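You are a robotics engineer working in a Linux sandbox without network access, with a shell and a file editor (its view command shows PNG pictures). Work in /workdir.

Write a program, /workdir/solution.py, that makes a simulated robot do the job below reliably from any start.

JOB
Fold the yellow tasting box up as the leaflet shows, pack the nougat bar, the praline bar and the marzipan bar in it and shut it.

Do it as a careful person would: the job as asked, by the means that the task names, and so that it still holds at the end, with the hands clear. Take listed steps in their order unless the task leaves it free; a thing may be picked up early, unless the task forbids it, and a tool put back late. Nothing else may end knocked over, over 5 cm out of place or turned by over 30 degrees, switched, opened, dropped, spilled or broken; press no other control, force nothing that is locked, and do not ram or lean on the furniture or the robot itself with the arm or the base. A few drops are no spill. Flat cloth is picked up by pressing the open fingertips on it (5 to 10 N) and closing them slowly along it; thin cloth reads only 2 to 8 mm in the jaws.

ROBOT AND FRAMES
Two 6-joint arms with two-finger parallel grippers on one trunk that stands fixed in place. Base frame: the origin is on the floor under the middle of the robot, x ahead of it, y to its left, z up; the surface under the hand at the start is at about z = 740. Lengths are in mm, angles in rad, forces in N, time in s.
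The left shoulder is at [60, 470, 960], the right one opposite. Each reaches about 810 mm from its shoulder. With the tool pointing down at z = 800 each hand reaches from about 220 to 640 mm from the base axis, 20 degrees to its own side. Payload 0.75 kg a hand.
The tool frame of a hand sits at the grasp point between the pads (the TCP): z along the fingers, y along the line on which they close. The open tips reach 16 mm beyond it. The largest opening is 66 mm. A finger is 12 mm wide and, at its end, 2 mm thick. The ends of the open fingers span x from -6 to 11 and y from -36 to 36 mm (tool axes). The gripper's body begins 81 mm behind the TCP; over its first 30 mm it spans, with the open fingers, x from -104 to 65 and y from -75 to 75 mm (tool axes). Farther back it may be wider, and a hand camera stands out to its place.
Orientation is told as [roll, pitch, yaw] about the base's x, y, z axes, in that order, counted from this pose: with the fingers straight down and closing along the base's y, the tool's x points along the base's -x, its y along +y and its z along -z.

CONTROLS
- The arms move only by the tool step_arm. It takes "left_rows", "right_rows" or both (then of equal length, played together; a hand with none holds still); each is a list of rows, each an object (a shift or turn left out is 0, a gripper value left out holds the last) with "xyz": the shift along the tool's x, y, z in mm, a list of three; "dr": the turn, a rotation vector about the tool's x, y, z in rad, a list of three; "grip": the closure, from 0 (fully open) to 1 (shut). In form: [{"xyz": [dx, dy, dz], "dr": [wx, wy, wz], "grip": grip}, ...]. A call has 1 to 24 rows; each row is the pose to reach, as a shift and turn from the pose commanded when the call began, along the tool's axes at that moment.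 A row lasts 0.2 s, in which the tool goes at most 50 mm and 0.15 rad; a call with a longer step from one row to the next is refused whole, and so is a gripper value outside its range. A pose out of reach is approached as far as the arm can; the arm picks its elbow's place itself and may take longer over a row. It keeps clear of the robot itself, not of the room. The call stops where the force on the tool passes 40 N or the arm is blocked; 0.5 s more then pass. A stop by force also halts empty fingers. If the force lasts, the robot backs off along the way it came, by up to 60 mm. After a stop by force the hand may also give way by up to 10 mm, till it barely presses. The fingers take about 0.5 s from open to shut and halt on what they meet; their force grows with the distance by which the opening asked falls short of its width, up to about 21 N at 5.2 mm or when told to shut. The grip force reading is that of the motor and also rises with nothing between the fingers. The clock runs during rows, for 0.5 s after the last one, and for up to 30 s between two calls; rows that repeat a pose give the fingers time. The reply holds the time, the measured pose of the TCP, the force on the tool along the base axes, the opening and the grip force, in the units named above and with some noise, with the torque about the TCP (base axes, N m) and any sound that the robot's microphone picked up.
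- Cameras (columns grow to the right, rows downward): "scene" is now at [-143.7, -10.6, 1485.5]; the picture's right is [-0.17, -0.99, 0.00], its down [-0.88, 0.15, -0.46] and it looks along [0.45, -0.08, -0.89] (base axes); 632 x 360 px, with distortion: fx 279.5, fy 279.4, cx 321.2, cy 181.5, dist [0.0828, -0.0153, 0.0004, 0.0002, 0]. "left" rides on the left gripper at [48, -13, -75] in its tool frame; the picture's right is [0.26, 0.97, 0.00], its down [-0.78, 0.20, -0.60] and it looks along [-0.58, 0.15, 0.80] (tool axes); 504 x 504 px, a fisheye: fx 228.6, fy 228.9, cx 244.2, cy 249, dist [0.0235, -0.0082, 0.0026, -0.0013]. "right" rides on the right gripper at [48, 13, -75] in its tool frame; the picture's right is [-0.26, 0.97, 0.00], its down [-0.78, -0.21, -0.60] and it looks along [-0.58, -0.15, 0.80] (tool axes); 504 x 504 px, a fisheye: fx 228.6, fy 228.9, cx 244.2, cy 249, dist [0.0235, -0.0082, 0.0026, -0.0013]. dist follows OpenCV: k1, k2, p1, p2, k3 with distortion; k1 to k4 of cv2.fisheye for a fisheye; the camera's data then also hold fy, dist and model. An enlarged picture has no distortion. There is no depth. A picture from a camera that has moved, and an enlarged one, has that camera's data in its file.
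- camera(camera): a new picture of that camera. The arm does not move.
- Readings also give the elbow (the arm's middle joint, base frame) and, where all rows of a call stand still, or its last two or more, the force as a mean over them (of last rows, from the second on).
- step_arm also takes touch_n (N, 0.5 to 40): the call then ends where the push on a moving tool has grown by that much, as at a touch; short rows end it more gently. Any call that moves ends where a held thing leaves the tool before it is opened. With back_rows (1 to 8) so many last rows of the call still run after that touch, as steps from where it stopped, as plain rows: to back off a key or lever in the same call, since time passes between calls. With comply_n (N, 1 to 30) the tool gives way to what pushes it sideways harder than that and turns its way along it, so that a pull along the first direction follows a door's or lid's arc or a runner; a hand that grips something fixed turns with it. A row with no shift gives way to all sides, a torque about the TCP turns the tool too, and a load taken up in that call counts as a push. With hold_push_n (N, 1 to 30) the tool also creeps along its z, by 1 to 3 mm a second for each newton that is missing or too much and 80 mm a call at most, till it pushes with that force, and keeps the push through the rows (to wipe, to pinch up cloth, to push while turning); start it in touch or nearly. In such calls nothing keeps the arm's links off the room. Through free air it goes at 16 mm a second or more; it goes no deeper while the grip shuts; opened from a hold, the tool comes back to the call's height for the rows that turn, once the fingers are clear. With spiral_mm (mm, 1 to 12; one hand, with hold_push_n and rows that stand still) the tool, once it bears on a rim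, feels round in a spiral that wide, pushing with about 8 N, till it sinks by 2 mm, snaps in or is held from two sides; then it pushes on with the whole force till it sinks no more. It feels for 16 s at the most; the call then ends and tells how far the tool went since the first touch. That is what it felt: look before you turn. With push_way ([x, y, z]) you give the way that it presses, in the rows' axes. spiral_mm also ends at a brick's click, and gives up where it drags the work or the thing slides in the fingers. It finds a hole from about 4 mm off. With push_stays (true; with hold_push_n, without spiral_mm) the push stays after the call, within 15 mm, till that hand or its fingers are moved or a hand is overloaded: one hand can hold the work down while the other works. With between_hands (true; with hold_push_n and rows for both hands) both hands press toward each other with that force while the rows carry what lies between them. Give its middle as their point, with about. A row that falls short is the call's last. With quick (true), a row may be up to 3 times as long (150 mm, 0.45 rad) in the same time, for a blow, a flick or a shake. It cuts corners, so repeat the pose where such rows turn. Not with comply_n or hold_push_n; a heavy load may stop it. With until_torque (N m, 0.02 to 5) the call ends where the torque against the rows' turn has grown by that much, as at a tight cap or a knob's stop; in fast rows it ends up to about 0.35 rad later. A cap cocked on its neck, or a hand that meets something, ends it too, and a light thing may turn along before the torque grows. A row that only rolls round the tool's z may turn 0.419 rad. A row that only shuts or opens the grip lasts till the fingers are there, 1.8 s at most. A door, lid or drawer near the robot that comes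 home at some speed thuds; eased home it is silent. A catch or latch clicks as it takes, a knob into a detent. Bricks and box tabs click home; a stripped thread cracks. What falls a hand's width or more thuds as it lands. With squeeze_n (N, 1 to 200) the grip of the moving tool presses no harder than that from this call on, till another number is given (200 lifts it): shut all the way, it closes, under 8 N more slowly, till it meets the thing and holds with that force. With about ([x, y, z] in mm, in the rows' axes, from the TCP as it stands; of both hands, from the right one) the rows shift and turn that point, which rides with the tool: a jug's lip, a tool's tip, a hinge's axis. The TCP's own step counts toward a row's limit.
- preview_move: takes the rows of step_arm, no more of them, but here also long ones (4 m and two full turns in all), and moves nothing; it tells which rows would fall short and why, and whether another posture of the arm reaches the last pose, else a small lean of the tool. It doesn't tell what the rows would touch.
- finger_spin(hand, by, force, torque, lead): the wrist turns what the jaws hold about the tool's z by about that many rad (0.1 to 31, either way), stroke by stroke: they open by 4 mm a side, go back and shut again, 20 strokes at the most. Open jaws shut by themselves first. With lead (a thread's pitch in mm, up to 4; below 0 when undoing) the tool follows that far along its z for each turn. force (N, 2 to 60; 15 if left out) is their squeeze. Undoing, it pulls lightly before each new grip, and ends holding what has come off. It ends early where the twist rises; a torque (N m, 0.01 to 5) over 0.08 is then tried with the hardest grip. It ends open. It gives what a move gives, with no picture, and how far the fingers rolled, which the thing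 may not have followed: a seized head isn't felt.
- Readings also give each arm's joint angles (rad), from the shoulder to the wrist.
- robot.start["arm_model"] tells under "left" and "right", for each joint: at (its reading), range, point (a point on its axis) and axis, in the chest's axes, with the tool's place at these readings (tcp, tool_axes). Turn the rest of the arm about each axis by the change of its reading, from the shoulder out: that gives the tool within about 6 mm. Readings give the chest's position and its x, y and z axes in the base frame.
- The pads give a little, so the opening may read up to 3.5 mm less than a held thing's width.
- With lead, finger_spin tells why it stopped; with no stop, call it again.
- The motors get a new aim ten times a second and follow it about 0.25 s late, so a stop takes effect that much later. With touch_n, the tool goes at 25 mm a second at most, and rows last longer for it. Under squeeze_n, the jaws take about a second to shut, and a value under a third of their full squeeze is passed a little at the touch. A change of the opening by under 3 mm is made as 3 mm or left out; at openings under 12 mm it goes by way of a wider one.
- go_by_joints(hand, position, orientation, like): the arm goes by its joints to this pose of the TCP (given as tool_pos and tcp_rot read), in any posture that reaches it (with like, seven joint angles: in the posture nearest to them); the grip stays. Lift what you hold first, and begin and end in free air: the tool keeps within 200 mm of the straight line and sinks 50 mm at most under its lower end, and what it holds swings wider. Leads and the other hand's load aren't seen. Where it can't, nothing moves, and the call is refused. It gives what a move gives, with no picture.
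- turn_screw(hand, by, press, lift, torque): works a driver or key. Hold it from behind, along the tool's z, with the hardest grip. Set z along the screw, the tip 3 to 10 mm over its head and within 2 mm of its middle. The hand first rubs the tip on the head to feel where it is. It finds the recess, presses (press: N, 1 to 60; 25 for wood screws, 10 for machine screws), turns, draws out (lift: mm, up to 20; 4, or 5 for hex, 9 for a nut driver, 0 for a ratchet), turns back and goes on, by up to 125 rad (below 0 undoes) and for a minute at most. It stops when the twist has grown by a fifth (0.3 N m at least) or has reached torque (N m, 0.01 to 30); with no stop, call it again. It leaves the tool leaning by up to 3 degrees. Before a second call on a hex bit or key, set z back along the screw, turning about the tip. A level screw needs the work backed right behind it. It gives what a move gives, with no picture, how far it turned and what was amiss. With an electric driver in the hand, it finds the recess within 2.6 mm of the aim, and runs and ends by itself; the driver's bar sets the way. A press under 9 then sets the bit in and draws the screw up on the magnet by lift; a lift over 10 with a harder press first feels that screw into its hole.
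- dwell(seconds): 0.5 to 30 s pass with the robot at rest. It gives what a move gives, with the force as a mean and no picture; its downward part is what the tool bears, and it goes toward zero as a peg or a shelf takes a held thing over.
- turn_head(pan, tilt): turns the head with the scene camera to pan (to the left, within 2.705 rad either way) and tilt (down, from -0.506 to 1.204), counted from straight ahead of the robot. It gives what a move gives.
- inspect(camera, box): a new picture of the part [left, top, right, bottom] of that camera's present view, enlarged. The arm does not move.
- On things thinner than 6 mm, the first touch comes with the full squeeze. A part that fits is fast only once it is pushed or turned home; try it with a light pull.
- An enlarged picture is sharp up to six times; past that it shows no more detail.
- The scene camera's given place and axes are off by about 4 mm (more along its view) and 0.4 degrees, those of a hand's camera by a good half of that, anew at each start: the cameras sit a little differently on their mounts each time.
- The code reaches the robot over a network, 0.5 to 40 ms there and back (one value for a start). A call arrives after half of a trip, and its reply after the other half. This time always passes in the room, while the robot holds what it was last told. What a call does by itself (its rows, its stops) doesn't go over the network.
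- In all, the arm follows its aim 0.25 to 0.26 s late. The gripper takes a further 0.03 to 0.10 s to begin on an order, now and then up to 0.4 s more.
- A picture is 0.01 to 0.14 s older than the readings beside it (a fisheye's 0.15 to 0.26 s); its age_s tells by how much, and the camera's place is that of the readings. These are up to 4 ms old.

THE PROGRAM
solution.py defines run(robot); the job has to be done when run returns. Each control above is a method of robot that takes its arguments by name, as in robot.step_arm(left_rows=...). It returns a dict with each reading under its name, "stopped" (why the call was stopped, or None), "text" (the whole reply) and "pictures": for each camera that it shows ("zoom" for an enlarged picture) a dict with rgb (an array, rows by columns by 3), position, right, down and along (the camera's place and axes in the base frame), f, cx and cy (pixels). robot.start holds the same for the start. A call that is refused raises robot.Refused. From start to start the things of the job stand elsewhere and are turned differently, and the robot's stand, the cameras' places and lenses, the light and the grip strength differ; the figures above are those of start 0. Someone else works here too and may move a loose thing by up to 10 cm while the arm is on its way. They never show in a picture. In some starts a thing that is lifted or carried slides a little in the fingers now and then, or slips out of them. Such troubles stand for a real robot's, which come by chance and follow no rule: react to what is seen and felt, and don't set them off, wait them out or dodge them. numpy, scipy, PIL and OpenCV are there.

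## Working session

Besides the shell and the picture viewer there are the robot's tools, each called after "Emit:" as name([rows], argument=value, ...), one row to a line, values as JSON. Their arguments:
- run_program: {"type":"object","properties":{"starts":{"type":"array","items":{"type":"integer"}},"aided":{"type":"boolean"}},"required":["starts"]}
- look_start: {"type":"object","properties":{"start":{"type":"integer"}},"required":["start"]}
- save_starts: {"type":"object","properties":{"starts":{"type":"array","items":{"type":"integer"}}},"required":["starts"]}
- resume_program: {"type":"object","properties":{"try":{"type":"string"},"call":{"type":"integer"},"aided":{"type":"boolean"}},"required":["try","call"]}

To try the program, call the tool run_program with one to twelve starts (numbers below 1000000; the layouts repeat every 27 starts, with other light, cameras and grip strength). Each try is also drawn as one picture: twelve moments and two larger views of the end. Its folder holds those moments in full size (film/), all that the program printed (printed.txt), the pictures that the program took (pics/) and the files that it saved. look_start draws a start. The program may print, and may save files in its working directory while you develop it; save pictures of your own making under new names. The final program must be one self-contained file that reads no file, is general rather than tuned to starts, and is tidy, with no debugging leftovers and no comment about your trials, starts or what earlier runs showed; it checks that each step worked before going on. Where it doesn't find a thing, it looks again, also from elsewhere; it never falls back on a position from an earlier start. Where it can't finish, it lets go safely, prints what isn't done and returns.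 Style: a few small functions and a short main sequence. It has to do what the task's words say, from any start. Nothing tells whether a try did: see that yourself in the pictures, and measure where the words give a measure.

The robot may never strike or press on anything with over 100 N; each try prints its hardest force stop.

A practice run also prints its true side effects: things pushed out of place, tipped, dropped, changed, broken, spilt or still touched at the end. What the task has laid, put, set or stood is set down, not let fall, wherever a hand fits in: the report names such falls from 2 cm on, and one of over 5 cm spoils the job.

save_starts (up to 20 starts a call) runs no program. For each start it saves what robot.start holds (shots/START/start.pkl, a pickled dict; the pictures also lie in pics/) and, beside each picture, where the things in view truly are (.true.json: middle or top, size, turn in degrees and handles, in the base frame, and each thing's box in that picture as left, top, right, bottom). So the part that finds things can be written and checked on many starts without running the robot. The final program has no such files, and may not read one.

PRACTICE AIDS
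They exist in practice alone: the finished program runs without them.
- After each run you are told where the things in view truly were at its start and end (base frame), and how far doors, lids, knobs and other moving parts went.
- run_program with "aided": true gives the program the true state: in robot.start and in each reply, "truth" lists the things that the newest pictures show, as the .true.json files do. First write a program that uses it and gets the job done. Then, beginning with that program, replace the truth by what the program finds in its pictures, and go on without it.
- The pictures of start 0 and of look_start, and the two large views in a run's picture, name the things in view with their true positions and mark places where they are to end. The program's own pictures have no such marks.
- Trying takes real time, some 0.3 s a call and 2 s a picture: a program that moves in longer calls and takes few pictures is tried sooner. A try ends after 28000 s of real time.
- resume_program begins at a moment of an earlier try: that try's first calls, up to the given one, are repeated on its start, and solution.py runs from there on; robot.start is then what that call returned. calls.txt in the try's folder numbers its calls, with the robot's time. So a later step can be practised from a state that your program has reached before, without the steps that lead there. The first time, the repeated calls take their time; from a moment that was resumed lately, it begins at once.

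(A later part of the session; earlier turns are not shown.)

```bash
cd /workdir && cat src/a_head.py src/b_arm.py src/c_see.py
```

```text
"""Fold the tasting box, pack the three bars and shut it, with two soft-jointed arms."""
import re
from contextlib import suppress
from itertools import product
from types import SimpleNamespace

import cv2
import numpy as np
from scipy.optimize import least_squares
from scipy.spatial.transform import Rotation

# Lengths are in mm. Poses are 4 x 4 matrices. A hand's frame has the tool's axes and its
# origin between the fingertips.
X, Y, Z = np.eye(3)
TABLE = 740.0
ON_CARD = TABLE + 4.8  # the height of a leaning hand whose fingertips press on the flat blank
TIP = np.array([3.3, 0.0, 15.2])  # from the TCP


class Trouble(Exception):
    """Something did not work."""


def require(condition, complaint):
    if not condition:
        raise Trouble(complaint)


# ---------------------------------------------------------------- geometry

def unit(v):
    return np.asarray(v, float) / np.linalg.norm(v)


def shift(*v):
    m = np.eye(4)
    m[:3, 3] = np.ravel(v)
    return m


def turn(vector, about=(0, 0, 0)):
    """The turn by a rotation vector about a point."""
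    m = np.eye(4)
    m[:3, :3] = cv2.Rodrigues(np.asarray(vector, float))[0]
    m[:3, 3] = about - m[:3, :3] @ about
    return m


def spin(axis, degrees, about=(0, 0, 0)):
    return turn(unit(axis) * np.radians(degrees), about)


def inv(m):
    return np.linalg.inv(m)


def rotvec(m):
    return Rotation.from_matrix(m[:3, :3]).as_rotvec()


def apply(m, points):
    return np.asarray(points, float) @ m[:3, :3].T + m[:3, 3]


def between(a, b, t):
    m = turn(rotvec(b @ inv(a)) * t) @ a
    m[:3, 3] = a[:3, 3] + t * (b[:3, 3] - a[:3, 3])
    return m


def hand_pose(point, along, across, part=(0, 0, 0)):
    """The hand pose with its fingers along `along`, its y near `across` and `part` at `point`."""
    z = unit(along)
    x = unit(np.cross(across, z))
    m = shift(point)
    m[:3, :3] = np.column_stack([x, np.cross(z, x), z])
    return m @ shift(-np.asarray(part, float))


def lean(tilt, heading):
    """Straight down, leant by `tilt` degrees toward `heading` degrees."""
    t, h = np.radians([tilt, heading])
    return np.array([np.sin(t) * np.cos(h), np.sin(t) * np.sin(h), -np.cos(t)])



# ---------------------------------------------------------------- arms

LOW = np.array([-3.0, -1.75, 0.30, -2.95, 0.12, -2.95])
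HIGH = np.array([3.0, 1.17, 3.05, 2.95, 2.10, 2.95])
BODY = np.array([(20, 75, -90), (20, -75, -90), (-20, 75, -90), (-20, -75, -90), (62, 0, -90), (-107, 25, -97),
                 (-107, -25, -97)])  # the outermost corners of a gripper's body
FINGER = np.array([(x * s, y, z) for x, thick, z in ((6, 2, 0), (30, 36, -56), (30, 60, -86)) for y in (0, thick)
                   for s in (1, -1)])  # the corners of a finger, from its pad outward
STIFFNESS = np.array([43, 265, 227, 10, 37, 10]) * 1e3  # N mm a radian
# How far the command has to lead each joint against its friction, going forward and going back.
FRICTION = np.array([[3, 1, 3, 3, 2, 3], [-3, -38, -10, -3, -8, -3]]) * 1e-3
TRIM = np.array([60, 25, 20, 100, 40, 50]) * 1e-3  # the most that is added to make up for a lag


def links(side, q):
    """The frames of the six joints and of the hand; side is 1 on the right, -1 on the left."""
    steps = (shift(60, -470 * side, 960) @ turn(Z * side * q[0]), turn(Y * q[1]),
             shift(60, 0, 300) @ turn(Y * q[2]), shift(0, 0, 300) @ turn(Z * side * q[3]),
             turn(Y * q[4]), turn(Z * side * q[5]), shift(200 * Z + TIP))
    frames = [steps[0]]
    for step in steps[1:]:
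        frames.append(frames[-1] @ step)
    return frames


def joint_axes(side, q):
    """The direction of each joint's axis and a point on it."""
    frames = links(side, q)[:6]
    return (np.array([m[:3, :3] @ a for m, a in zip(frames, (Z * side, Y, Y, Z * side, Y, Z * side))]),
            np.array([m[:3, 3] for m in frames]))


def jacobian(side, q, point):
    axes, pivots = joint_axes(side, q)
    return np.cross(axes, point - pivots).T


def solve(side, pose):
    """The joint angles for a hand pose, with the elbow up and the wrist bent forward."""
    w = apply(pose, -200 * Z - TIP) - [60, -470 * side, 960]
    upper, crook = np.hypot(60, 300), np.arctan2(60, 300)
    d = min(np.linalg.norm(w), upper + 299.9)
    waist = np.arctan2(w[1], w[0])
    shoulder = (np.arctan2(np.hypot(w[0], w[1]), w[2]) - crook
                - np.arccos((upper ** 2 + d ** 2 - 300 ** 2) / (2 * upper * d)))
    elbow = np.pi + crook - np.arccos((upper ** 2 + 300 ** 2 - d ** 2) / (600 * upper))
    m = inv(turn(Z * waist) @ turn(Y * (shoulder + elbow))) @ pose
    return np.array([side * waist, shoulder, elbow, side * np.arctan2(m[1, 2], m[0, 2]),
                     np.arccos(np.clip(m[2, 2], -1, 1)), side * np.arctan2(m[2, 1], -m[2, 0])])


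def leeway(q):
    """How far the joints are from the nearest of their limits."""
    return min((q - LOW).min(), (HIGH - q).min())


def within_reach(joints):
    """Whether postures leave room for corrections: no joint is near a limit and the elbow stays bent."""
    return leeway(joints) > 0.08 and joints[:, 2].min() > 0.7


def headroom(pose):
    """How far the gripper's body is above the table."""
    return apply(pose, BODY)[:, 2].min() - TABLE


def short_steps(rows):
    """The hands' commands row by row after the first, with rows put in where a step is too long."""
    result = []
    for old, new in zip(rows, rows[1:]):
        pairs = [(a, b, gap) for (a, _), (b, gap) in zip(old, new)]
        count = 1 + int(max(max(np.linalg.norm(b[:3, 3] - a[:3, 3]) / 46, np.linalg.norm(rotvec(b @ inv(a))) / 0.145)
                            for a, b, _ in pairs))
        result += [[(between(a, b, (i + 1) / count), gap) for a, b, gap in pairs] for i in range(count)]
    return result


class Arm:
    """One arm. Goals are true hand poses; `error` is the joints' true angle less their reading.

    A path is a list of (joint goal, strain, opening); the strain is the extra command that makes
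    the soft joints push with a force.
    """

    def __init__(self, rig, name):
        self.rig, self.name, self.side = rig, name, 1 if name == "right" else -1
        self.error, self.opening, self.friction = np.zeros(6), self.gap(), FRICTION.copy()
        self.take_readings()

    def take_readings(self):
        """At the start and after a stop the robot's command is about the one that keeps the hand where it is."""
        self.goal, self.lead, self.strain = self.read_joints(), self.friction.mean(0), np.zeros(6)
        self.command, self.unsure = links(self.side, self.goal + self.lead)[-1], True

    def set_command(self):
        """Tells the robot outright the command from which the rows are counted."""
        angles = Rotation.from_matrix(self.command[:3, :3] * [-1, 1, -1]).as_euler("xyz")
        self.rig.call("go_by_joints", hand=self.name, position=apply(self.command, -TIP).tolist(),
                      orientation=angles.tolist(), like=list(self.rig.reply[self.name + "_joint angles"]))
        self.unsure = False

    def read_pose(self):
        reply = self.rig.reply
        m = shift(reply[self.name + "_tool_pos"])
        m[:3, :3] = Rotation.from_euler("xyz", reply[self.name + "_tcp_rot"]).as_matrix() * [-1, 1, -1]
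        return m @ shift(TIP)

    def read_joints(self):
        return solve(self.side, self.read_pose())

    def pose(self):
        """Where the hand is."""
        return links(self.side, self.read_joints() + self.error)[-1]

    def aim(self):
        """Where the hand was last sent."""
        return links(self.side, self.goal + self.error)[-1]

    def lag(self):
        return np.linalg.norm((self.aim() - self.pose())[:3, 3])

    def gap(self):
        return self.rig.reply[self.name + "_finger_gap"]

    def line(self, poses, speed=80, forces=(0, 0, 0), part=(0, 0, 0), gaps=None, trim=0):
        """The path along straight lines through the poses, `part` pushing with a force at each."""
        path, a, start, opening = [], self.aim(), self.strain, self.opening
        gaps = np.broadcast_to(opening if gaps is None else gaps, len(poses))
        for b, force, gap in zip(poses, np.broadcast_to(forces, (len(poses), 3)), gaps):
            end = force @ jacobian(self.side, solve(self.side, b), apply(b, part)) / STIFFNESS + trim
            length = np.linalg.norm(b[:3, 3] - a[:3, 3]) + 250 * np.abs(end - start).max()
            count = int(max(length / (0.2 * speed), np.linalg.norm(rotvec(b @ inv(a))) / min(0.13, speed / 600))) + 1
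            for t in np.arange(1, count + 1) / count:
                path.append((solve(self.side, between(a, b, t)) - self.error, start + t * (end - start),
                             opening + t * (gap - opening)))
            a, start, opening = b, end, gap
        return path

    def swing(self, pose, gap=None):
        """The path on which the fingertips go straight to the pose and the wrist's joints turn evenly."""
        first, last = self.goal + self.error, solve(self.side, pose)
        a, b = self.aim()[:3, 3], pose[:3, 3]
        count = int(max(np.linalg.norm(b - a) / 40, np.abs(last - first)[3:].max() / 0.13)) + 1
        joints = np.linspace(first, last, count + 1)
        for q, point in zip(joints[:-1], np.linspace(a, b, count + 1)):
            for _ in range(4):
                tip = links(self.side, q)[-1][:3, 3]
                j = jacobian(self.side, q, tip)[:, :3]
                q[:3] += np.linalg.solve(j.T @ j + 400 * np.eye(3), j.T @ (point - tip))
        return [(q - self.error, np.zeros(6), self.opening if gap is None else gap) for q in joints[1:]]

    def commands(self, path):
        """The poses and openings to command for a path, each joint led by its friction."""
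        if (min(leeway(row[0]) for row in path) < min(0, leeway(self.goal) - 0.01)
                or min(headroom(links(self.side, row[0] + self.error)[-1]) for row in path) < 5):
            raise Trouble(f"the {self.name} hand cannot reach there")
        track = []
        for q, strain, self.opening in path:
            step = q + strain - self.goal - self.strain
            share = np.clip(np.abs(step) / 0.002, 0, 1)
            self.lead += share * (np.where(step > 0, *self.friction) - self.lead)
            self.goal, self.strain = q, strain
            track.append((links(self.side, q + strain + self.lead)[-1], self.opening))
        return track

    def move(self, *poses, speed=80, forces=(0, 0, 0), part=(0, 0, 0), gaps=None, **options):
        self.rig.play({self: self.line(poses, speed, forces, part, gaps)}, **options)

    def track(self, poses, forces=(0, 0, 0), gaps=None):
        """Goes through the poses one by one and pushes the harder the more the hand lags."""
        trim, gaps = np.zeros(6), np.broadcast_to(self.opening if gaps is None else gaps, len(poses))
        for pose, force, gap in zip(poses, np.broadcast_to(forces, (len(poses), 3)), gaps):
            self.rig.play({self: self.line([pose], 50, force, gaps=gap, trim=trim)})
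            trim = np.clip(trim + 0.65 * (self.goal - self.read_joints()), -TRIM, TRIM)

    def settle(self):
        """Makes up for what the free hand still lacks of its goal."""
        for _ in range(3):
            if self.lag() < 2:
                break
            self.lead += np.clip(self.goal - self.read_joints(), -0.02, 0.02)
            self.jaws(self.opening, rows=1)

    def rise(self, height=90):
        """Eases off and lifts the hand straight up to a height over the table."""
        here = self.aim()
        self.move(here, shift(0, 0, max(0, TABLE + height - here[2, 3])) @ here, speed=120)

    def press(self, force, depth=0):
        """Pushes where the hand is, or so much lower; a stop by force only means that less will do."""
        here = self.aim()
        try:
            self.move(shift(-depth * Z) @ here, forces=force, speed=40, rest=1)
        except Trouble:
            self.move(shift(-0.6 * depth * Z) @ here, forces=0.6 * force, speed=40)

    def travel(self, pose, gap=None, **options):
        self.rig.play({self: self.swing(pose, gap)}, **options)

    def jaws(self, gap, rows=3, **options):
        self.rig.play({self: [(self.goal, self.strain, gap)] * rows}, **options)


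class Rig:
    """The robot with its latest readings."""

    def __init__(self, robot):
        self.robot, self.reply, self.clicks = robot, robot.start, 0
        self.box, self.place = None, None  # the box and where it is meant to stand
        self.scene, self.lift = None, 0.0  # the scene camera's data and how much higher it is than told
        self.arms = self.left, self.right = Arm(self, "left"), Arm(self, "right")

    def other(self, arm):
        return self.left if arm is self.right else self.right

    def call(self, control, **arguments):
        try:
            reply = getattr(self.robot, control)(**arguments)
        except self.robot.Refused as why:
            raise Trouble(f"{control} was refused: {why}") from why
        if "left_tool_pos" in reply:
            self.reply = reply
        self.clicks += " ".join(re.findall("heard:.*", reply["text"])).count("click")
        return reply

    def feel_friction(self):
        """Rocks all joints a little, to learn how far they lag."""
        middles = {arm: arm.goal for arm in self.arms}
        for turn_number in range(7):
            back = turn_number % 2
            self.play({arm: [(q + (0.5 - back) * 0.02 * k, np.zeros(6), arm.opening) for k in (1, 2, 2)]
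                       for arm, q in middles.items()})
            for arm in middles:
                arm.friction[back] += 0.35 * (arm.goal - arm.read_joints()) * [0, 1, 1, 0, 1, 0]

    def send(self, arms, steps, options):
        rows = {}
        for arm, track in zip(arms, zip(*steps)):
            moves = [(shift(TIP) @ inv(arm.command) @ m @ shift(-TIP), gap) for m, gap in track]
            rows[arm.name + "_rows"] = [dict(xyz=m[:3, 3].tolist(), dr=rotvec(m).tolist(),
                                             grip=float(np.clip(1 - gap / 66, 0, 1))) for m, gap in moves]
        reply = self.call("step_arm", **rows, **options)
        for arm, (command, _) in zip(arms, steps[-1]):
            arm.command = command
        return reply

    def play(self, paths, rest=0, **options):
        """Runs paths, one for each arm given, side by side, and rests for so many rows."""
        arms, count = list(paths), max(len(path) for path in paths.values()) + rest
        steps = list(zip(*[arm.commands(path + path[-1:] * (count - len(path))) for arm, path in paths.items()]))
        while steps:
            steps = short_steps([[(arm.command, 0) for arm in arms]] + steps)
            reply = self.send(arms, steps[:24], options)
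            slipped = re.search(r"row (\d+).*left the tool", reply["stopped"] or "")
            short = max(map(float, re.findall(r"short by ([\d.]+) mm", reply["text"])), default=0)
            if slipped:
                idle = [arm for arm in self.arms if arm not in arms]
                steps, arms = [step + [(arm.command, arm.opening) for arm in idle] for step in steps], arms + idle
                for arm in arms:
                    arm.command, arm.unsure = links(arm.side, arm.read_joints() + arm.friction.mean(0))[-1], True
            elif reply["stopped"] or short > 3:
                for arm in self.arms if reply["stopped"] else arms:
                    arm.take_readings()
                raise Trouble(f"a move fell short: {reply['stopped'] or 'out of reach'}")
            steps = steps[max(int(slipped[1]) - 1, 1) if slipped else 24:]

# ---------------------------------------------------------------- pictures

def camera_pose(picture):
    m = shift(picture["position"])
    m[:3, :3] = np.column_stack([picture["right"], picture["down"], picture["along"]])
    u, _, v = np.linalg.svd(m[:3, :3])
    m[:3, :3] = u @ v
    return m


def project(picture, points):
    """The pixels of points given in the camera's frame."""
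    r = np.hypot(points[..., 0], points[..., 1]) + 1e-9
    k = picture.get("dist", [0, 0, 0, 0])
    if picture.get("model") == "fisheye":
        t = np.arctan2(r, points[..., 2])
        t = t * (1 + k[0] * t ** 2 + k[1] * t ** 4 + k[2] * t ** 6 + k[3] * t ** 8)
    else:
        t = r / np.maximum(points[..., 2], 1e-3)
        t = t * (1 + k[0] * t ** 2 + k[1] * t ** 4)
    return np.stack([picture["cx"] + picture["f"] * t / r * points[..., 0],
                     picture["cy"] + picture.get("fy", picture["f"]) * t / r * points[..., 1]], -1)


def sample(image, pixels):
    pixels = pixels.astype(np.float32)
    return cv2.remap(image, pixels[..., 0], pixels[..., 1], cv2.INTER_LINEAR)


def widen(mask, width):
    return cv2.dilate(np.uint8(mask), np.ones((width, width))) > 0


def fill_gaps(mask, width):
    return cv2.morphologyEx(np.uint8(mask), cv2.MORPH_CLOSE, np.ones((width, width))) > 0


def peaks(strength, offsets, width):
    """For each row, the offset and height of the best peak, near ones being preferred."""
    k = np.argmax(strength * np.exp(-(offsets / width) ** 2 / 2), 1).clip(1, len(offsets) - 2)
    a, b, c = (strength[np.arange(len(k)), k + i] for i in (-1, 0, 1))
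    return offsets[k] + (offsets[1] - offsets[0]) / 2 * np.clip((a - c) / (a - 2 * b + c - 1e-6), -1, 1), b


def robust_step(jacobian, misses, weights, scale, prior, drift):
    """Least squares that discount outliers; `prior` holds the step to -`drift`."""
    step = np.zeros(jacobian.shape[1])
    for slack in (3, 2, 1, 1, 1):
        w = weights / (1 + ((misses - jacobian @ step) / (slack * scale)) ** 2) ** 2
        step = np.linalg.solve(jacobian.T @ (jacobian * w[:, None]) + prior, jacobian.T @ (w * misses) - prior @ drift)
    return step


def finger_outline(gap):
    """Points along the fingertips' outline as the hand's camera sees it, their directions and insides."""
    edges = (((4.7, 0, 0), (-4.7, 0, 0), 0.15), ((4.7, 2.2, 0), (11.1, 14.9, -30), 0.08),
             ((-4.7, 0, 0), (-14.4, 2.55, -30), 0.08))
    points, tangents, insides = [], [], []
    for side in (1, -1):
        for a, b, margin in edges:
            a, b, c = ((np.array(p) + [0, gap / 2, 0]) * [1, side, 1] for p in (a, b, (0, 3, -10)))
            for t in np.linspace(margin, 1 - margin, 12):
                points.append(a + t * (b - a))
                tangents.append(unit(b - a))
                insides.append(c)
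    return np.array(points), np.array(tangents), np.array(insides)


def outward(picture, points, tangents, insides):
    """The pixels of edge points and the unit normals that point away from their insides."""
    pixels = project(picture, points)
    d = project(picture, points + 0.1 * tangents) - pixels
    normals = d[:, ::-1] * [1, -1] / (np.linalg.norm(d, axis=1, keepdims=True) + 1e-9)
    return pixels, normals * np.sign(((pixels - project(picture, insides)) * normals).sum(1, keepdims=True))


def find_mount(picture, mount, gap):
    """The camera's place on its hand, corrected by where it sees the open fingertips."""
    light = cv2.GaussianBlur(np.log(picture["rgb"].mean(2, dtype=np.float32) + 20), (0, 0), 0.7)
    points, tangents, insides = finger_outline(gap)
    for reach in (25, 20, 12, 6, 3, 2, 2):
        view = inv(mount)
        pixels, normals = outward(picture, apply(view, points), tangents @ view[:3, :3].T, apply(view, insides))
        offsets = np.arange(-reach - 0.5, reach + 0.6, 0.5)
        profile = sample(light, pixels[:, None] + offsets[:, None] * normals[:, None])
        misses, height = peaks(profile[:, 2:] - profile[:, :-2], offsets[1:-1], reach)
        jacobian = np.stack([((project(picture, apply(view, points - 0.1 * e)) - pixels) * normals).sum(1) * 10
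                             for e in np.eye(3)], 1)
        step = robust_step(jacobian, misses, 1.0 * (height > 0.08), max(reach / 4, 0.6), np.eye(3) * 0.01, np.zeros(3))
        mount = shift(step) @ mount
    return mount
```

```bash
cd /workdir && cat src/d_box.py src/e_find.py
```

```text
# ---------------------------------------------------------------- the box

# The box's frame lies on the table under the middle of the base, x to its right side and y to
# its lid. Each panel has its parent and its outline in the flat blank, counter-clockwise; the
# outline's last two corners are the ends of its crease.
CARD = 3.0
PANELS = {
    "base": (None, [(-81.5, -61.5), (81.5, -61.5), (81.5, 61.5), (-81.5, 61.5)]),
    "front wall": ("base", [(-82.5, -98.5), (82.5, -98.5), (82.5, -61.5), (-82.5, -61.5)]),
    "wall top": ("front wall", [(-78.5, -104.8), (78.5, -104.8), (78.5, -98.5), (-78.5, -98.5)]),
    "inner wall": ("wall top", [(-75.5, -139.5), (-62.5, -139.5), (-61, -142.5), (-28.5, -142.5), (-27, -139.5),
                                (27, -139.5), (28.5, -142.5), (61, -142.5), (62.5, -139.5), (75.5, -139.5),
                                (78.5, -104.8), (-78.5, -104.8)]),
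    "back wall": ("base", [(82.5, 99.7), (-82.5, 99.7), (-82.5, 61.5), (82.5, 61.5)]),
    "lid": ("back wall", [(77.5, 211.6), (-77.5, 211.6), (-77.5, 99.7), (77.5, 99.7)]),
    "lid flap": ("lid", [(60.5, 242), (-60.5, 242), (-72.5, 211.6), (72.5, 211.6)]),
    "right side": ("base", [(118.3, -58.3), (118.3, 59.3), (81.5, 59.3), (81.5, -58.3)]),
    "right front ear": ("right side", [(84, -104.8), (106, -104.8), (116, -85), (116, -58.3), (84, -58.3)]),
    "right back ear": ("right side", [(116, 84), (106.5, 103.5), (84, 103.5), (84, 59.3), (116, 59.3)]),
    "right lid wing": ("lid", [(84, 108.3), (89.5, 111.5), (97.5, 121), (105.8, 137.5), (105.8, 195), (76, 206.5), (76, 105.5)]),
}
PANELS.update({name.replace("right", "left"): (parent.replace("right", "left"),
                                               [(-x, y) for x, y in outline[-3::-1] + outline[:-3:-1]])
               for name, (parent, outline) in PANELS.items() if "right" in name})
NAMES = list(PANELS)
LOCKED = {"front wall": 89, "wall top": 88, "inner wall": 91, "left side": 89, "right side": 89, "left front ear": 89,
          "right front ear": 89}
SLOTS = [[(x, -56.5), (x, -52), (x + 36.5, -52), (x + 36.5, -56.5)] for x in (-63, 26.5)]


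def crease(name):
    """The middle of a panel's crease in the flat blank, and the axis about which it folds up."""
    a, b = (np.array([x, y, CARD / 2]) for x, y in PANELS[name][1][-2:])
    return (a + b) / 2, unit(b - a)


def lineage(name):
    return [name] + lineage(PANELS[name][0]) if name else []


def edge_marks():
    """Points along all outlines: their places, directions, panels, and the crease each lies on, if any."""
    marks = []
    for name, outline in [(name, outline) for name, (_, outline) in PANELS.items()] + [("base", s) for s in SLOTS]:
        corners = np.column_stack([outline, np.full(len(outline), CARD / 2)])
        joined = [n for n in NAMES[1:] if name in (n, PANELS[n][0])]
        for a, b in zip(corners, np.roll(corners, -1, 0)):
            count = int(np.linalg.norm(b - a) / 4)
            for t in (np.arange(count) + 0.5) / max(count, 1):
                p = a + t * (b - a)
                on = [n for n in joined if np.linalg.norm(np.cross(p - crease(n)[0], crease(n)[1])) < 2
                      and abs(unit(b - a) @ crease(n)[1]) > 0.99
                      and np.linalg.norm(p - crease(n)[0]) < np.linalg.norm(crease(n)[0][:2] - PANELS[n][1][-1]) + 2]
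                marks.append((p, unit(b - a), NAMES.index(name), NAMES.index(on[0]) if on else 0))
    return [np.array(column) for column in zip(*marks)]


MARKS = edge_marks()
MOVES = np.array([[n in lineage(name) for n in NAMES[1:]] for name in NAMES])


class Box:
    """The box's pose and the angle of each crease in degrees, as far as they are known."""

    def __init__(self, pose):
        self.pose, self.angles = pose, dict.fromkeys(NAMES, 0.0)
        self.locked = False  # the front wall's tabs have clicked
        self.lid_down = False  # pressed on its lid, the box lifts its tray

    def frames(self):
        """For each panel, what takes its points from the flat blank to the robot's frame."""
        point, axis = crease("back wall")
        frames = {"base": self.pose @ spin(axis, -self.angles["back wall"] * self.lid_down, point)}
        for name in NAMES[1:]:
            point, axis = crease(name)
            frames[name] = frames[PANELS[name][0]] @ spin(axis, self.angles[name], point)
        return frames

    def outlines(self):
        """All outline points in the robot's frame, and how the panel of each is turned."""
        frames = np.array(list(self.frames().values()))[MARKS[2]]
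        return np.einsum("nij,nj->ni", frames[:, :3, :3], MARKS[0]) + frames[:, :3, 3], frames[:, :3, :3]

    def play(self):
        """How many degrees each crease may be off; one that has not been bent is flat."""
        return [0.01 if abs(self.angles[name]) < 1 or self.locked and name in LOCKED else 5.0 for name in NAMES[1:]]

    def way(self, *vector):
        """A direction or a force, from the box's frame to the robot's."""
        return self.pose[:3, :3] @ np.ravel(vector)

    def hands(self, along, across, part=(0, 0, 0)):
        """What gives the pose of a hand, turned like this, whose `part` is at a point of the box's frame."""
        return lambda *point: self.pose @ hand_pose(np.ravel(point), along, across, part)

    def visible_edges(self, eye):
        """The outline points of the faces turned to the eye: places, directions, insides, panels."""
        _, directions, panels, creases = MARKS
        points, turns = self.outlines()
        facing = ((eye - points) * turns[:, :, 2]).sum(1) / np.linalg.norm(eye - points, axis=1)
        points = points + np.sign(facing)[:, None] * turns[:, :, 2] * CARD / 2
        folded = np.array(list(self.angles.values()))[creases] > 50
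        seen = (np.abs(facing) > 0.12) & ((creases == 0) | (folded & (facing < 0)))
        for i, (frame, (_, outline)) in enumerate(zip(self.frames().values(), PANELS.values())):
            p, e = apply(inv(frame), points) - Z * CARD / 2, apply(inv(frame), eye) - Z * CARD / 2
            t = p[:, 2] / (p[:, 2] - e[2] + 1e-9)
            hit = p[:, :2] + t[:, None] * (e[:2] - p[:, :2])
            hull = cv2.convexHull(np.float32(outline))[:, 0]
            sides = np.roll(hull, -1, 0) - hull
            inside = ((hit[:, None, 1] - hull[:, 1]) * sides[:, 0] - (hit[:, None, 0] - hull[:, 0]) * sides[:, 1]
                      > -np.linalg.norm(sides, axis=1)).all(1)
            seen &= ~(inside & (t > 0) & (t < 1) & (panels != i))
        tangents = np.einsum("nij,nj->ni", turns, directions)
        return points[seen], tangents[seen], (points + np.cross(turns[:, :, 2], tangents))[seen], panels[seen]


class View:
    """A picture made ready for finding the edges of yellow card."""

    def __init__(self, picture, pose):
        rgb = cv2.GaussianBlur(picture["rgb"].astype(np.float32), (0, 0), 0.7)
        self.picture, self.pose, self.rgb, self.light = picture, pose, rgb, rgb.max(2)
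        yellow = np.log((rgb[..., :2].min(2) + 12) / (rgb[..., 2] + 12))
        cast = np.median(np.r_[yellow[(np.abs(yellow) < 0.4) & (self.light > 70)], 0.1])
        self.yellow = np.clip(yellow + np.clip(0.09 - cast, 0, 0.15), 0, 1.1)  # a cool cast is made up for
        self.card = self.yellow > 0.6
        # The dark hands and the bars may hide card, and its cut edges are not yellow.
        self.wrapper = np.uint8((self.light + 12 > 1.6 * (rgb.min(2) + 12)) & (self.yellow < 0.3))
        other = self.wrapper | (self.light < 0.45 * np.percentile(np.r_[self.light[self.card], 160], 70))
        edge, self.blur = (15, 4) if picture.get("model") == "fisheye" else (1, 2)
        self.hidden = ~self.card & (fill_gaps(other, edge + 20) | fill_gaps(other | self.card, edge))

    def pixels(self, points):
        return project(self.picture, apply(inv(self.pose), points))

    def shape(self, box):
        """The pixels that the box should cover."""
        shape = np.zeros(self.card.shape, np.uint8)
        for frame, (_, outline) in zip(box.frames().values(), PANELS.values()):
            corners = np.column_stack([outline, np.full(len(outline), CARD / 2)])
            rim = np.linspace(corners, np.roll(corners, -1, 0), 8, endpoint=False, axis=1).reshape(-1, 3)
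            cv2.fillPoly(shape, [np.int32(self.pixels(apply(frame, rim)).round())], 1)
        return shape > 0

    def misfit(self, box):
        """The area in which the box's shape and the yellow in the picture differ."""
        shape = self.shape(box)
        return ((shape != self.card) & widen(shape, 41) & ~self.hidden).sum()

    def agrees(self, box, demand=0.45):
        """Whether the box's shape covers the yellow and enough of its free outline lies on edges."""
        shape, m = self.shape(box), self.match(box, 5)
        spots, good = tuple(np.int32(m.pixels.round()).T[::-1]), m.found & (np.abs(m.misses) < 2.5)
        free = widen(~shape, 13)[spots] & (good | ~widen(self.hidden & ~fill_gaps(self.card, 15), 9)[spots])
        return good[free].sum() / (free.sum() + 1) > demand + 1.5 * self.misfit(box) / ((shape & self.card).sum() + 1)

    def match(self, box, reach):
        """For each outline point in view, how far outside of it the card ends in the picture."""
        points, tangents, insides, panels = box.visible_edges(self.pose[:3, 3])
        view = inv(self.pose)
        local = apply(view, points)
        pixels, normals = outward(self.picture, local, tangents @ view[:3, :3].T, apply(view, insides))
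        height, width = self.light.shape
        shown = (np.abs(pixels - [width / 2, height / 2]) < [width / 2 - 4, height / 2 - 4]).all(1) & (local[:, 2] > 15)
        require(shown.any(), "the box is not in view")
        points, local, pixels, normals, panels = (a[shown] for a in (points, local, pixels, normals, panels))
        offsets = np.arange(-reach - 4, reach + 4.1, 0.5)
        line = pixels[:, None] + offsets[:, None] * normals[:, None]
        yellow, light = sample(self.yellow, line), sample(self.light, line)
        hidden = (light[:, 16:] < 0.45 * light[:, :-16]) & (light[:, 16:] < 75) & (yellow[:, 16:] < 0.25)
        hidden |= sample(self.wrapper, line[:, 16:]) > 0
        drop = (yellow[:, 7:-9] - yellow[:, 9:-7]) * (yellow[:, 4:-12] > 0.55) * ~hidden
        misses, strength = peaks(drop, offsets[8:-8], reach)
        slopes = np.stack([((project(self.picture, local + 0.1 * e) - pixels) * normals).sum(1) * 10
                           for e in view[:3, :3].T], 1)
        return SimpleNamespace(points=points, panels=panels, pixels=pixels, slopes=slopes, misses=misses,
                               found=strength > 0.08, covered=(yellow.max(1) < 0.3) & (light.max(1) < 75))


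def fit_box(view, box, arm=None, slip=4.0, bend=0.01, rise=0.01, reaches=(20, 12, 8, 5, 3, 3)):
    """Refines the box's pose and angles, and the errors of the arm that bears the camera.

    `slip` tells in mm how far the box may have slid, `rise` how far the camera's height may be off,
    and `bend` in degrees how far each crease may be off.
    """
    spread = np.r_[slip, slip, rise, np.radians(slip / 3), np.radians(np.broadcast_to(bend, len(NAMES) - 1)), [0.015] * 6]
    prior, total = np.diag(4 / spread ** 2), np.zeros(len(spread))
    for reach in reaches:
        m, frames = view.match(box, reach), box.frames()
        axes = [Z] + [frames[n][:3, :3] @ crease(n)[1] for n in NAMES[1:]]
        pivots = [box.pose[:3, 3]] + [apply(frames[n], crease(n)[0]) for n in NAMES[1:]]
        joints, points = joint_axes(arm.side, arm.read_joints() + arm.error) if arm else np.zeros((2, 6, 3))
        turns = (np.cross(np.r_[axes, -joints], m.points[:, None] - np.r_[pivots, points]) * m.slopes[:, None]).sum(2)
        turns[:, 1:-6] *= MOVES[m.panels] - box.lid_down * MOVES[NAMES.index("back wall")] * 1
        step = robust_step(np.c_[m.slopes, turns], m.misses, 1.0 * m.found, max(reach / 3, 0.8),
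                           prior * max(1, reach / 4) ** 2, total)
        total += step
        box.pose = shift(*step[:2], 0) @ turn(Z * step[3], box.pose[:3, 3]) @ box.pose
        for name, change in zip(NAMES[1:], np.degrees(step[4:-6])):
            box.angles[name] += change
        if arm:
            arm.error = arm.error + step[-6:]
        view.pose = arm.pose() @ arm.mount if arm else shift(-step[2] * Z) @ view.pose


# ---------------------------------------------------------------- finding things

MIDDLE = np.array([0, 50, 0])  # of the flat blank, in the box's frame
BAR = np.array([(x, y, z) for x in (-17.3, 17.3) for y in (-31.3, 31.3) for z in (0.7, 19.3)])  # the rounded corners
WRAPPERS = {"nougat": (-0.8, -0.42, 0), "praline": (0, -0.8, -0.62), "marzipan": (-0.45, 0, -0.1)}  # log colours


def on_table(x, y, degrees=0):
    return shift(x, y, TABLE) @ spin(Z, degrees)


def scene_view(rig, point=(450, 0, TABLE), half=640):
    """An enlarged scene picture that shows `half` mm to either side of a point."""
    local = apply(inv(camera_pose(rig.scene)), point)
    middle, size = project(rig.scene, local), np.array([1, 0.6]) * half * rig.scene["f"] / local[2]
    picture = rig.call("inspect", camera="scene", box=[*(middle - size), *(middle + size)])["pictures"]["zoom"]
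    return View(picture, shift(rig.lift * Z) @ camera_pose(picture))


def hand_view(arm):
    view = View(arm.rig.call("camera", camera=arm.name)["pictures"][arm.name], arm.pose() @ arm.mount)
    for side in 1, -1:
        corners = view.pixels(apply(arm.pose(), (FINGER + arm.gap() / 2 * Y) * [1, side, 1]))
        view.hidden |= (cv2.fillPoly(np.uint8(view.hidden), [cv2.convexHull(np.int32(corners))], 1) > 0) & ~view.card
    return view


def search_box(view, box, ranges=None):
    """Tries the box all over the table, folded as it may be, and leaves it as it fits the picture best."""
    cover = cv2.blur(np.float32(view.card + 0.4 * view.hidden), (7, 7))
    places = np.mgrid[250:680:14, -350:350:14, TABLE:TABLE + 1].reshape(3, -1).T
    shapes = [(lid_down, box.angles) for lid_down in {False, box.angles["back wall"] > 20}]
    for share in (0.1, 0.4, 0.65, 0.9) if ranges else ():
        shapes.append((False, {**box.angles, **{name: r[int(share * len(r))] for name, r in ranges.items()}}))
    last, expected, fits = box.pose, box.angles, []
    for box.lid_down, box.angles in shapes:
        points, tries = apply(inv(box.pose), box.outlines()[0][::8]) - MIDDLE, [(1, last)]
        for yaw in range(0, 360, 8):
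            scores = sample(cover, view.pixels(places[:, None] + apply(spin(Z, yaw), points))).mean(1)
            tries.append((scores.max(), shift(places[scores.argmax()]) @ spin(Z, yaw) @ shift(-MIDDLE)))
        for _, box.pose in sorted(tries, key=lambda t: -t[0])[:8]:
            fit_box(view, box, slip=20)
            doubt = 1 + 0.4 * (box.pose[:3, 0] @ last[:3, 0] < 0) + 0.3 * (box.angles is not expected)
            fits.append((view.misfit(box) * doubt, box.pose, box.lid_down, box.angles))
    _, box.pose, box.lid_down, box.angles = min(fits, key=lambda f: f[0])


def measure(view, box, ranges):
    """Tries the named creases at all the given angles and leaves them where they fit the picture best."""
    moving = MOVES[:, [NAMES.index(name) - 1 for name in ranges]].any(1)
    expected = np.array([box.angles[name] for name in ranges])

    def cost(angles):
        box.angles.update(zip(ranges, angles))
        m = view.match(box, view.blur + 1)
        own, good = moving[m.panels] & ~m.covered, m.found & (np.abs(m.misses) < view.blur)
        return (view.misfit(box) / 12 - (own & good).sum() + 0.3 * (own & ~good).sum()
                + 0.05 * np.abs(angles - expected).sum())

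    box.angles.update(zip(ranges, min(product(*ranges.values()), key=cost)))


def survey(rig, ranges=None):
    """Finds the box with the scene camera and measures the named creases. The flat blank tells the camera's height."""
    box, pose, angles = rig.box, rig.box.pose, dict(rig.box.angles)
    for demand in 0.45, 0.45, 0.15:
        points = box.outlines()[0]
        view = scene_view(rig, (points.min(0) + points.max(0)) / 2 - 15 * X, 320)
        height = view.pose[2, 3]
        fit_box(view, box, slip=10, rise=6 if max(box.angles.values()) < 1 else 0.01)
        if ranges:
            measure(view, box, ranges)
        fit_box(view, box, bend=box.play(), reaches=(12, 8, 5, 3, 3))
        if view.agrees(box, demand):
            rig.lift += view.pose[2, 3] - height
            return
        box.pose, box.angles = pose, dict(angles)
        search_box(scene_view(rig), box, ranges)
    raise Trouble("the box is not found")


def look(arm, slip=4.0, ranges=None):
    """Corrects the hand's place against the box by the hand's own camera, and measures the named creases."""
    box, view = arm.rig.box, hand_view(arm)
    before = arm.error, box.pose, dict(box.angles)
    if ranges:
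        fit_box(view, box, arm, slip)
        measure(view, box, ranges)
        arm.error, box.pose = before[:2]
        view.pose = arm.pose() @ arm.mount
    fit_box(view, box, arm, slip, box.play(), reaches=(30, 20, 12, 8, 5, 3, 3))
    if not view.agrees(box):
        arm.error, box.pose, box.angles = before
        raise Trouble("the box is not as it was")


def fit_bar(view, outline, rise):
    """The bar whose shape fits an outline in the picture, and by how many mm it misses it.

    `rise` tells how far in mm the camera's height may be off.
    """
    ways = np.array([(np.cos(a), np.sin(a)) for a in np.arange(16) * np.pi / 8]).T
    seen = (outline @ ways).max(0)
    scale = 50 / (seen[:8] + seen[8:]).mean()

    def pose(p):
        return shift(0, 0, p[3]) @ on_table(*p[:3])

    def misses(p):
        return np.r_[((view.pixels(apply(pose(p), BAR)) @ ways).max(0) - seen) * scale, p[3] / rise]

    start = least_squares(lambda p: view.pixels([*p, TABLE + 10]) - outline.mean(0), view.pose[:2, 3] + 1).x
    best = min((least_squares(misses, [*start, yaw, 0]) for yaw in (0, 60, 120)), key=lambda fit: fit.cost)
    return pose(best.x), np.sqrt(best.cost / 8)


def find_bar(view, name, near=(450, 0), within=560, rise=0.1):
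    """The pose of a bar that the picture shows near a place, or None."""
    table = np.median(view.rgb[~view.hidden & (view.yellow < 0.45)], 0) + 1
    hue = np.log(view.rgb * table.mean() / table + 12)
    hue, wrapper = hue - hue.mean(2, keepdims=True), WRAPPERS[name] - np.mean(WRAPPERS[name])
    along = hue @ unit(wrapper)
    mask = fill_gaps((along > 0.3 * np.linalg.norm(wrapper)) & (along > 0.8 * np.linalg.norm(hue, axis=2)), 5)
    blobs = cv2.findContours(np.uint8(mask), cv2.RETR_EXTERNAL, cv2.CHAIN_APPROX_NONE)[0]
    fits = [fit_bar(view, blob[:, 0], rise) for blob in sorted(blobs, key=len)[-8:] if len(blob) > 40]
    fits = [(miss, pose) for pose, miss in fits if miss < 3.5 and np.linalg.norm(pose[:2, 3] - near) < within]
    return min(fits, key=lambda f: f[0])[1] if fits else None


def in_the_way(x, y):
    """Whether the box or the hands will pass low over a point of the table."""
    return ((abs(y) < 130) | (abs(y) < 205) & (x < 590) | (np.hypot(x - 420, y) < 225)
            | (abs(x - 385) < 45) & (y > -240) & (y < 275))


def free_spot(view, near, barred=lambda x, y: False):
    """A place on bare table for a bar, in easy reach and not far from `near`."""
    x, y, z = np.mgrid[250:750:4, -620:620:4, TABLE:TABLE + 1][..., 0]
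    logs = np.log(sample(view.picture["rgb"], view.pixels(np.stack([x, y, z], -1))).astype(np.float32) + 12)
    slope = cv2.morphologyEx(cv2.blur(logs, (3, 3)), cv2.MORPH_GRADIENT, np.ones((3, 3))).mean(2)
    plain = slope < max(0.05, 3 * np.median(slope))
    patches = cv2.connectedComponents(np.uint8(plain), connectivity=4)[1]
    table = patches == np.bincount(patches[plain & (abs(y) < 400) & (x < 650)]).argmax()
    room = 4 * cv2.distanceTransform(np.pad(np.uint8(table & (barred(x, y) == 0)), 1), cv2.DIST_L2, 5)[1:-1, 1:-1]
    room[(np.hypot(x - 60, abs(y) - 470) > 550) | (near[1] * np.sign(y) < -80)] = 0
    best = np.argmax(10 * np.minimum(room, 70) - np.hypot(x - near[0], y - near[1]))
    require(room.flat[best] > 35, "there is no room to put a bar down")
    return on_table(x.flat[best], y.flat[best])
```

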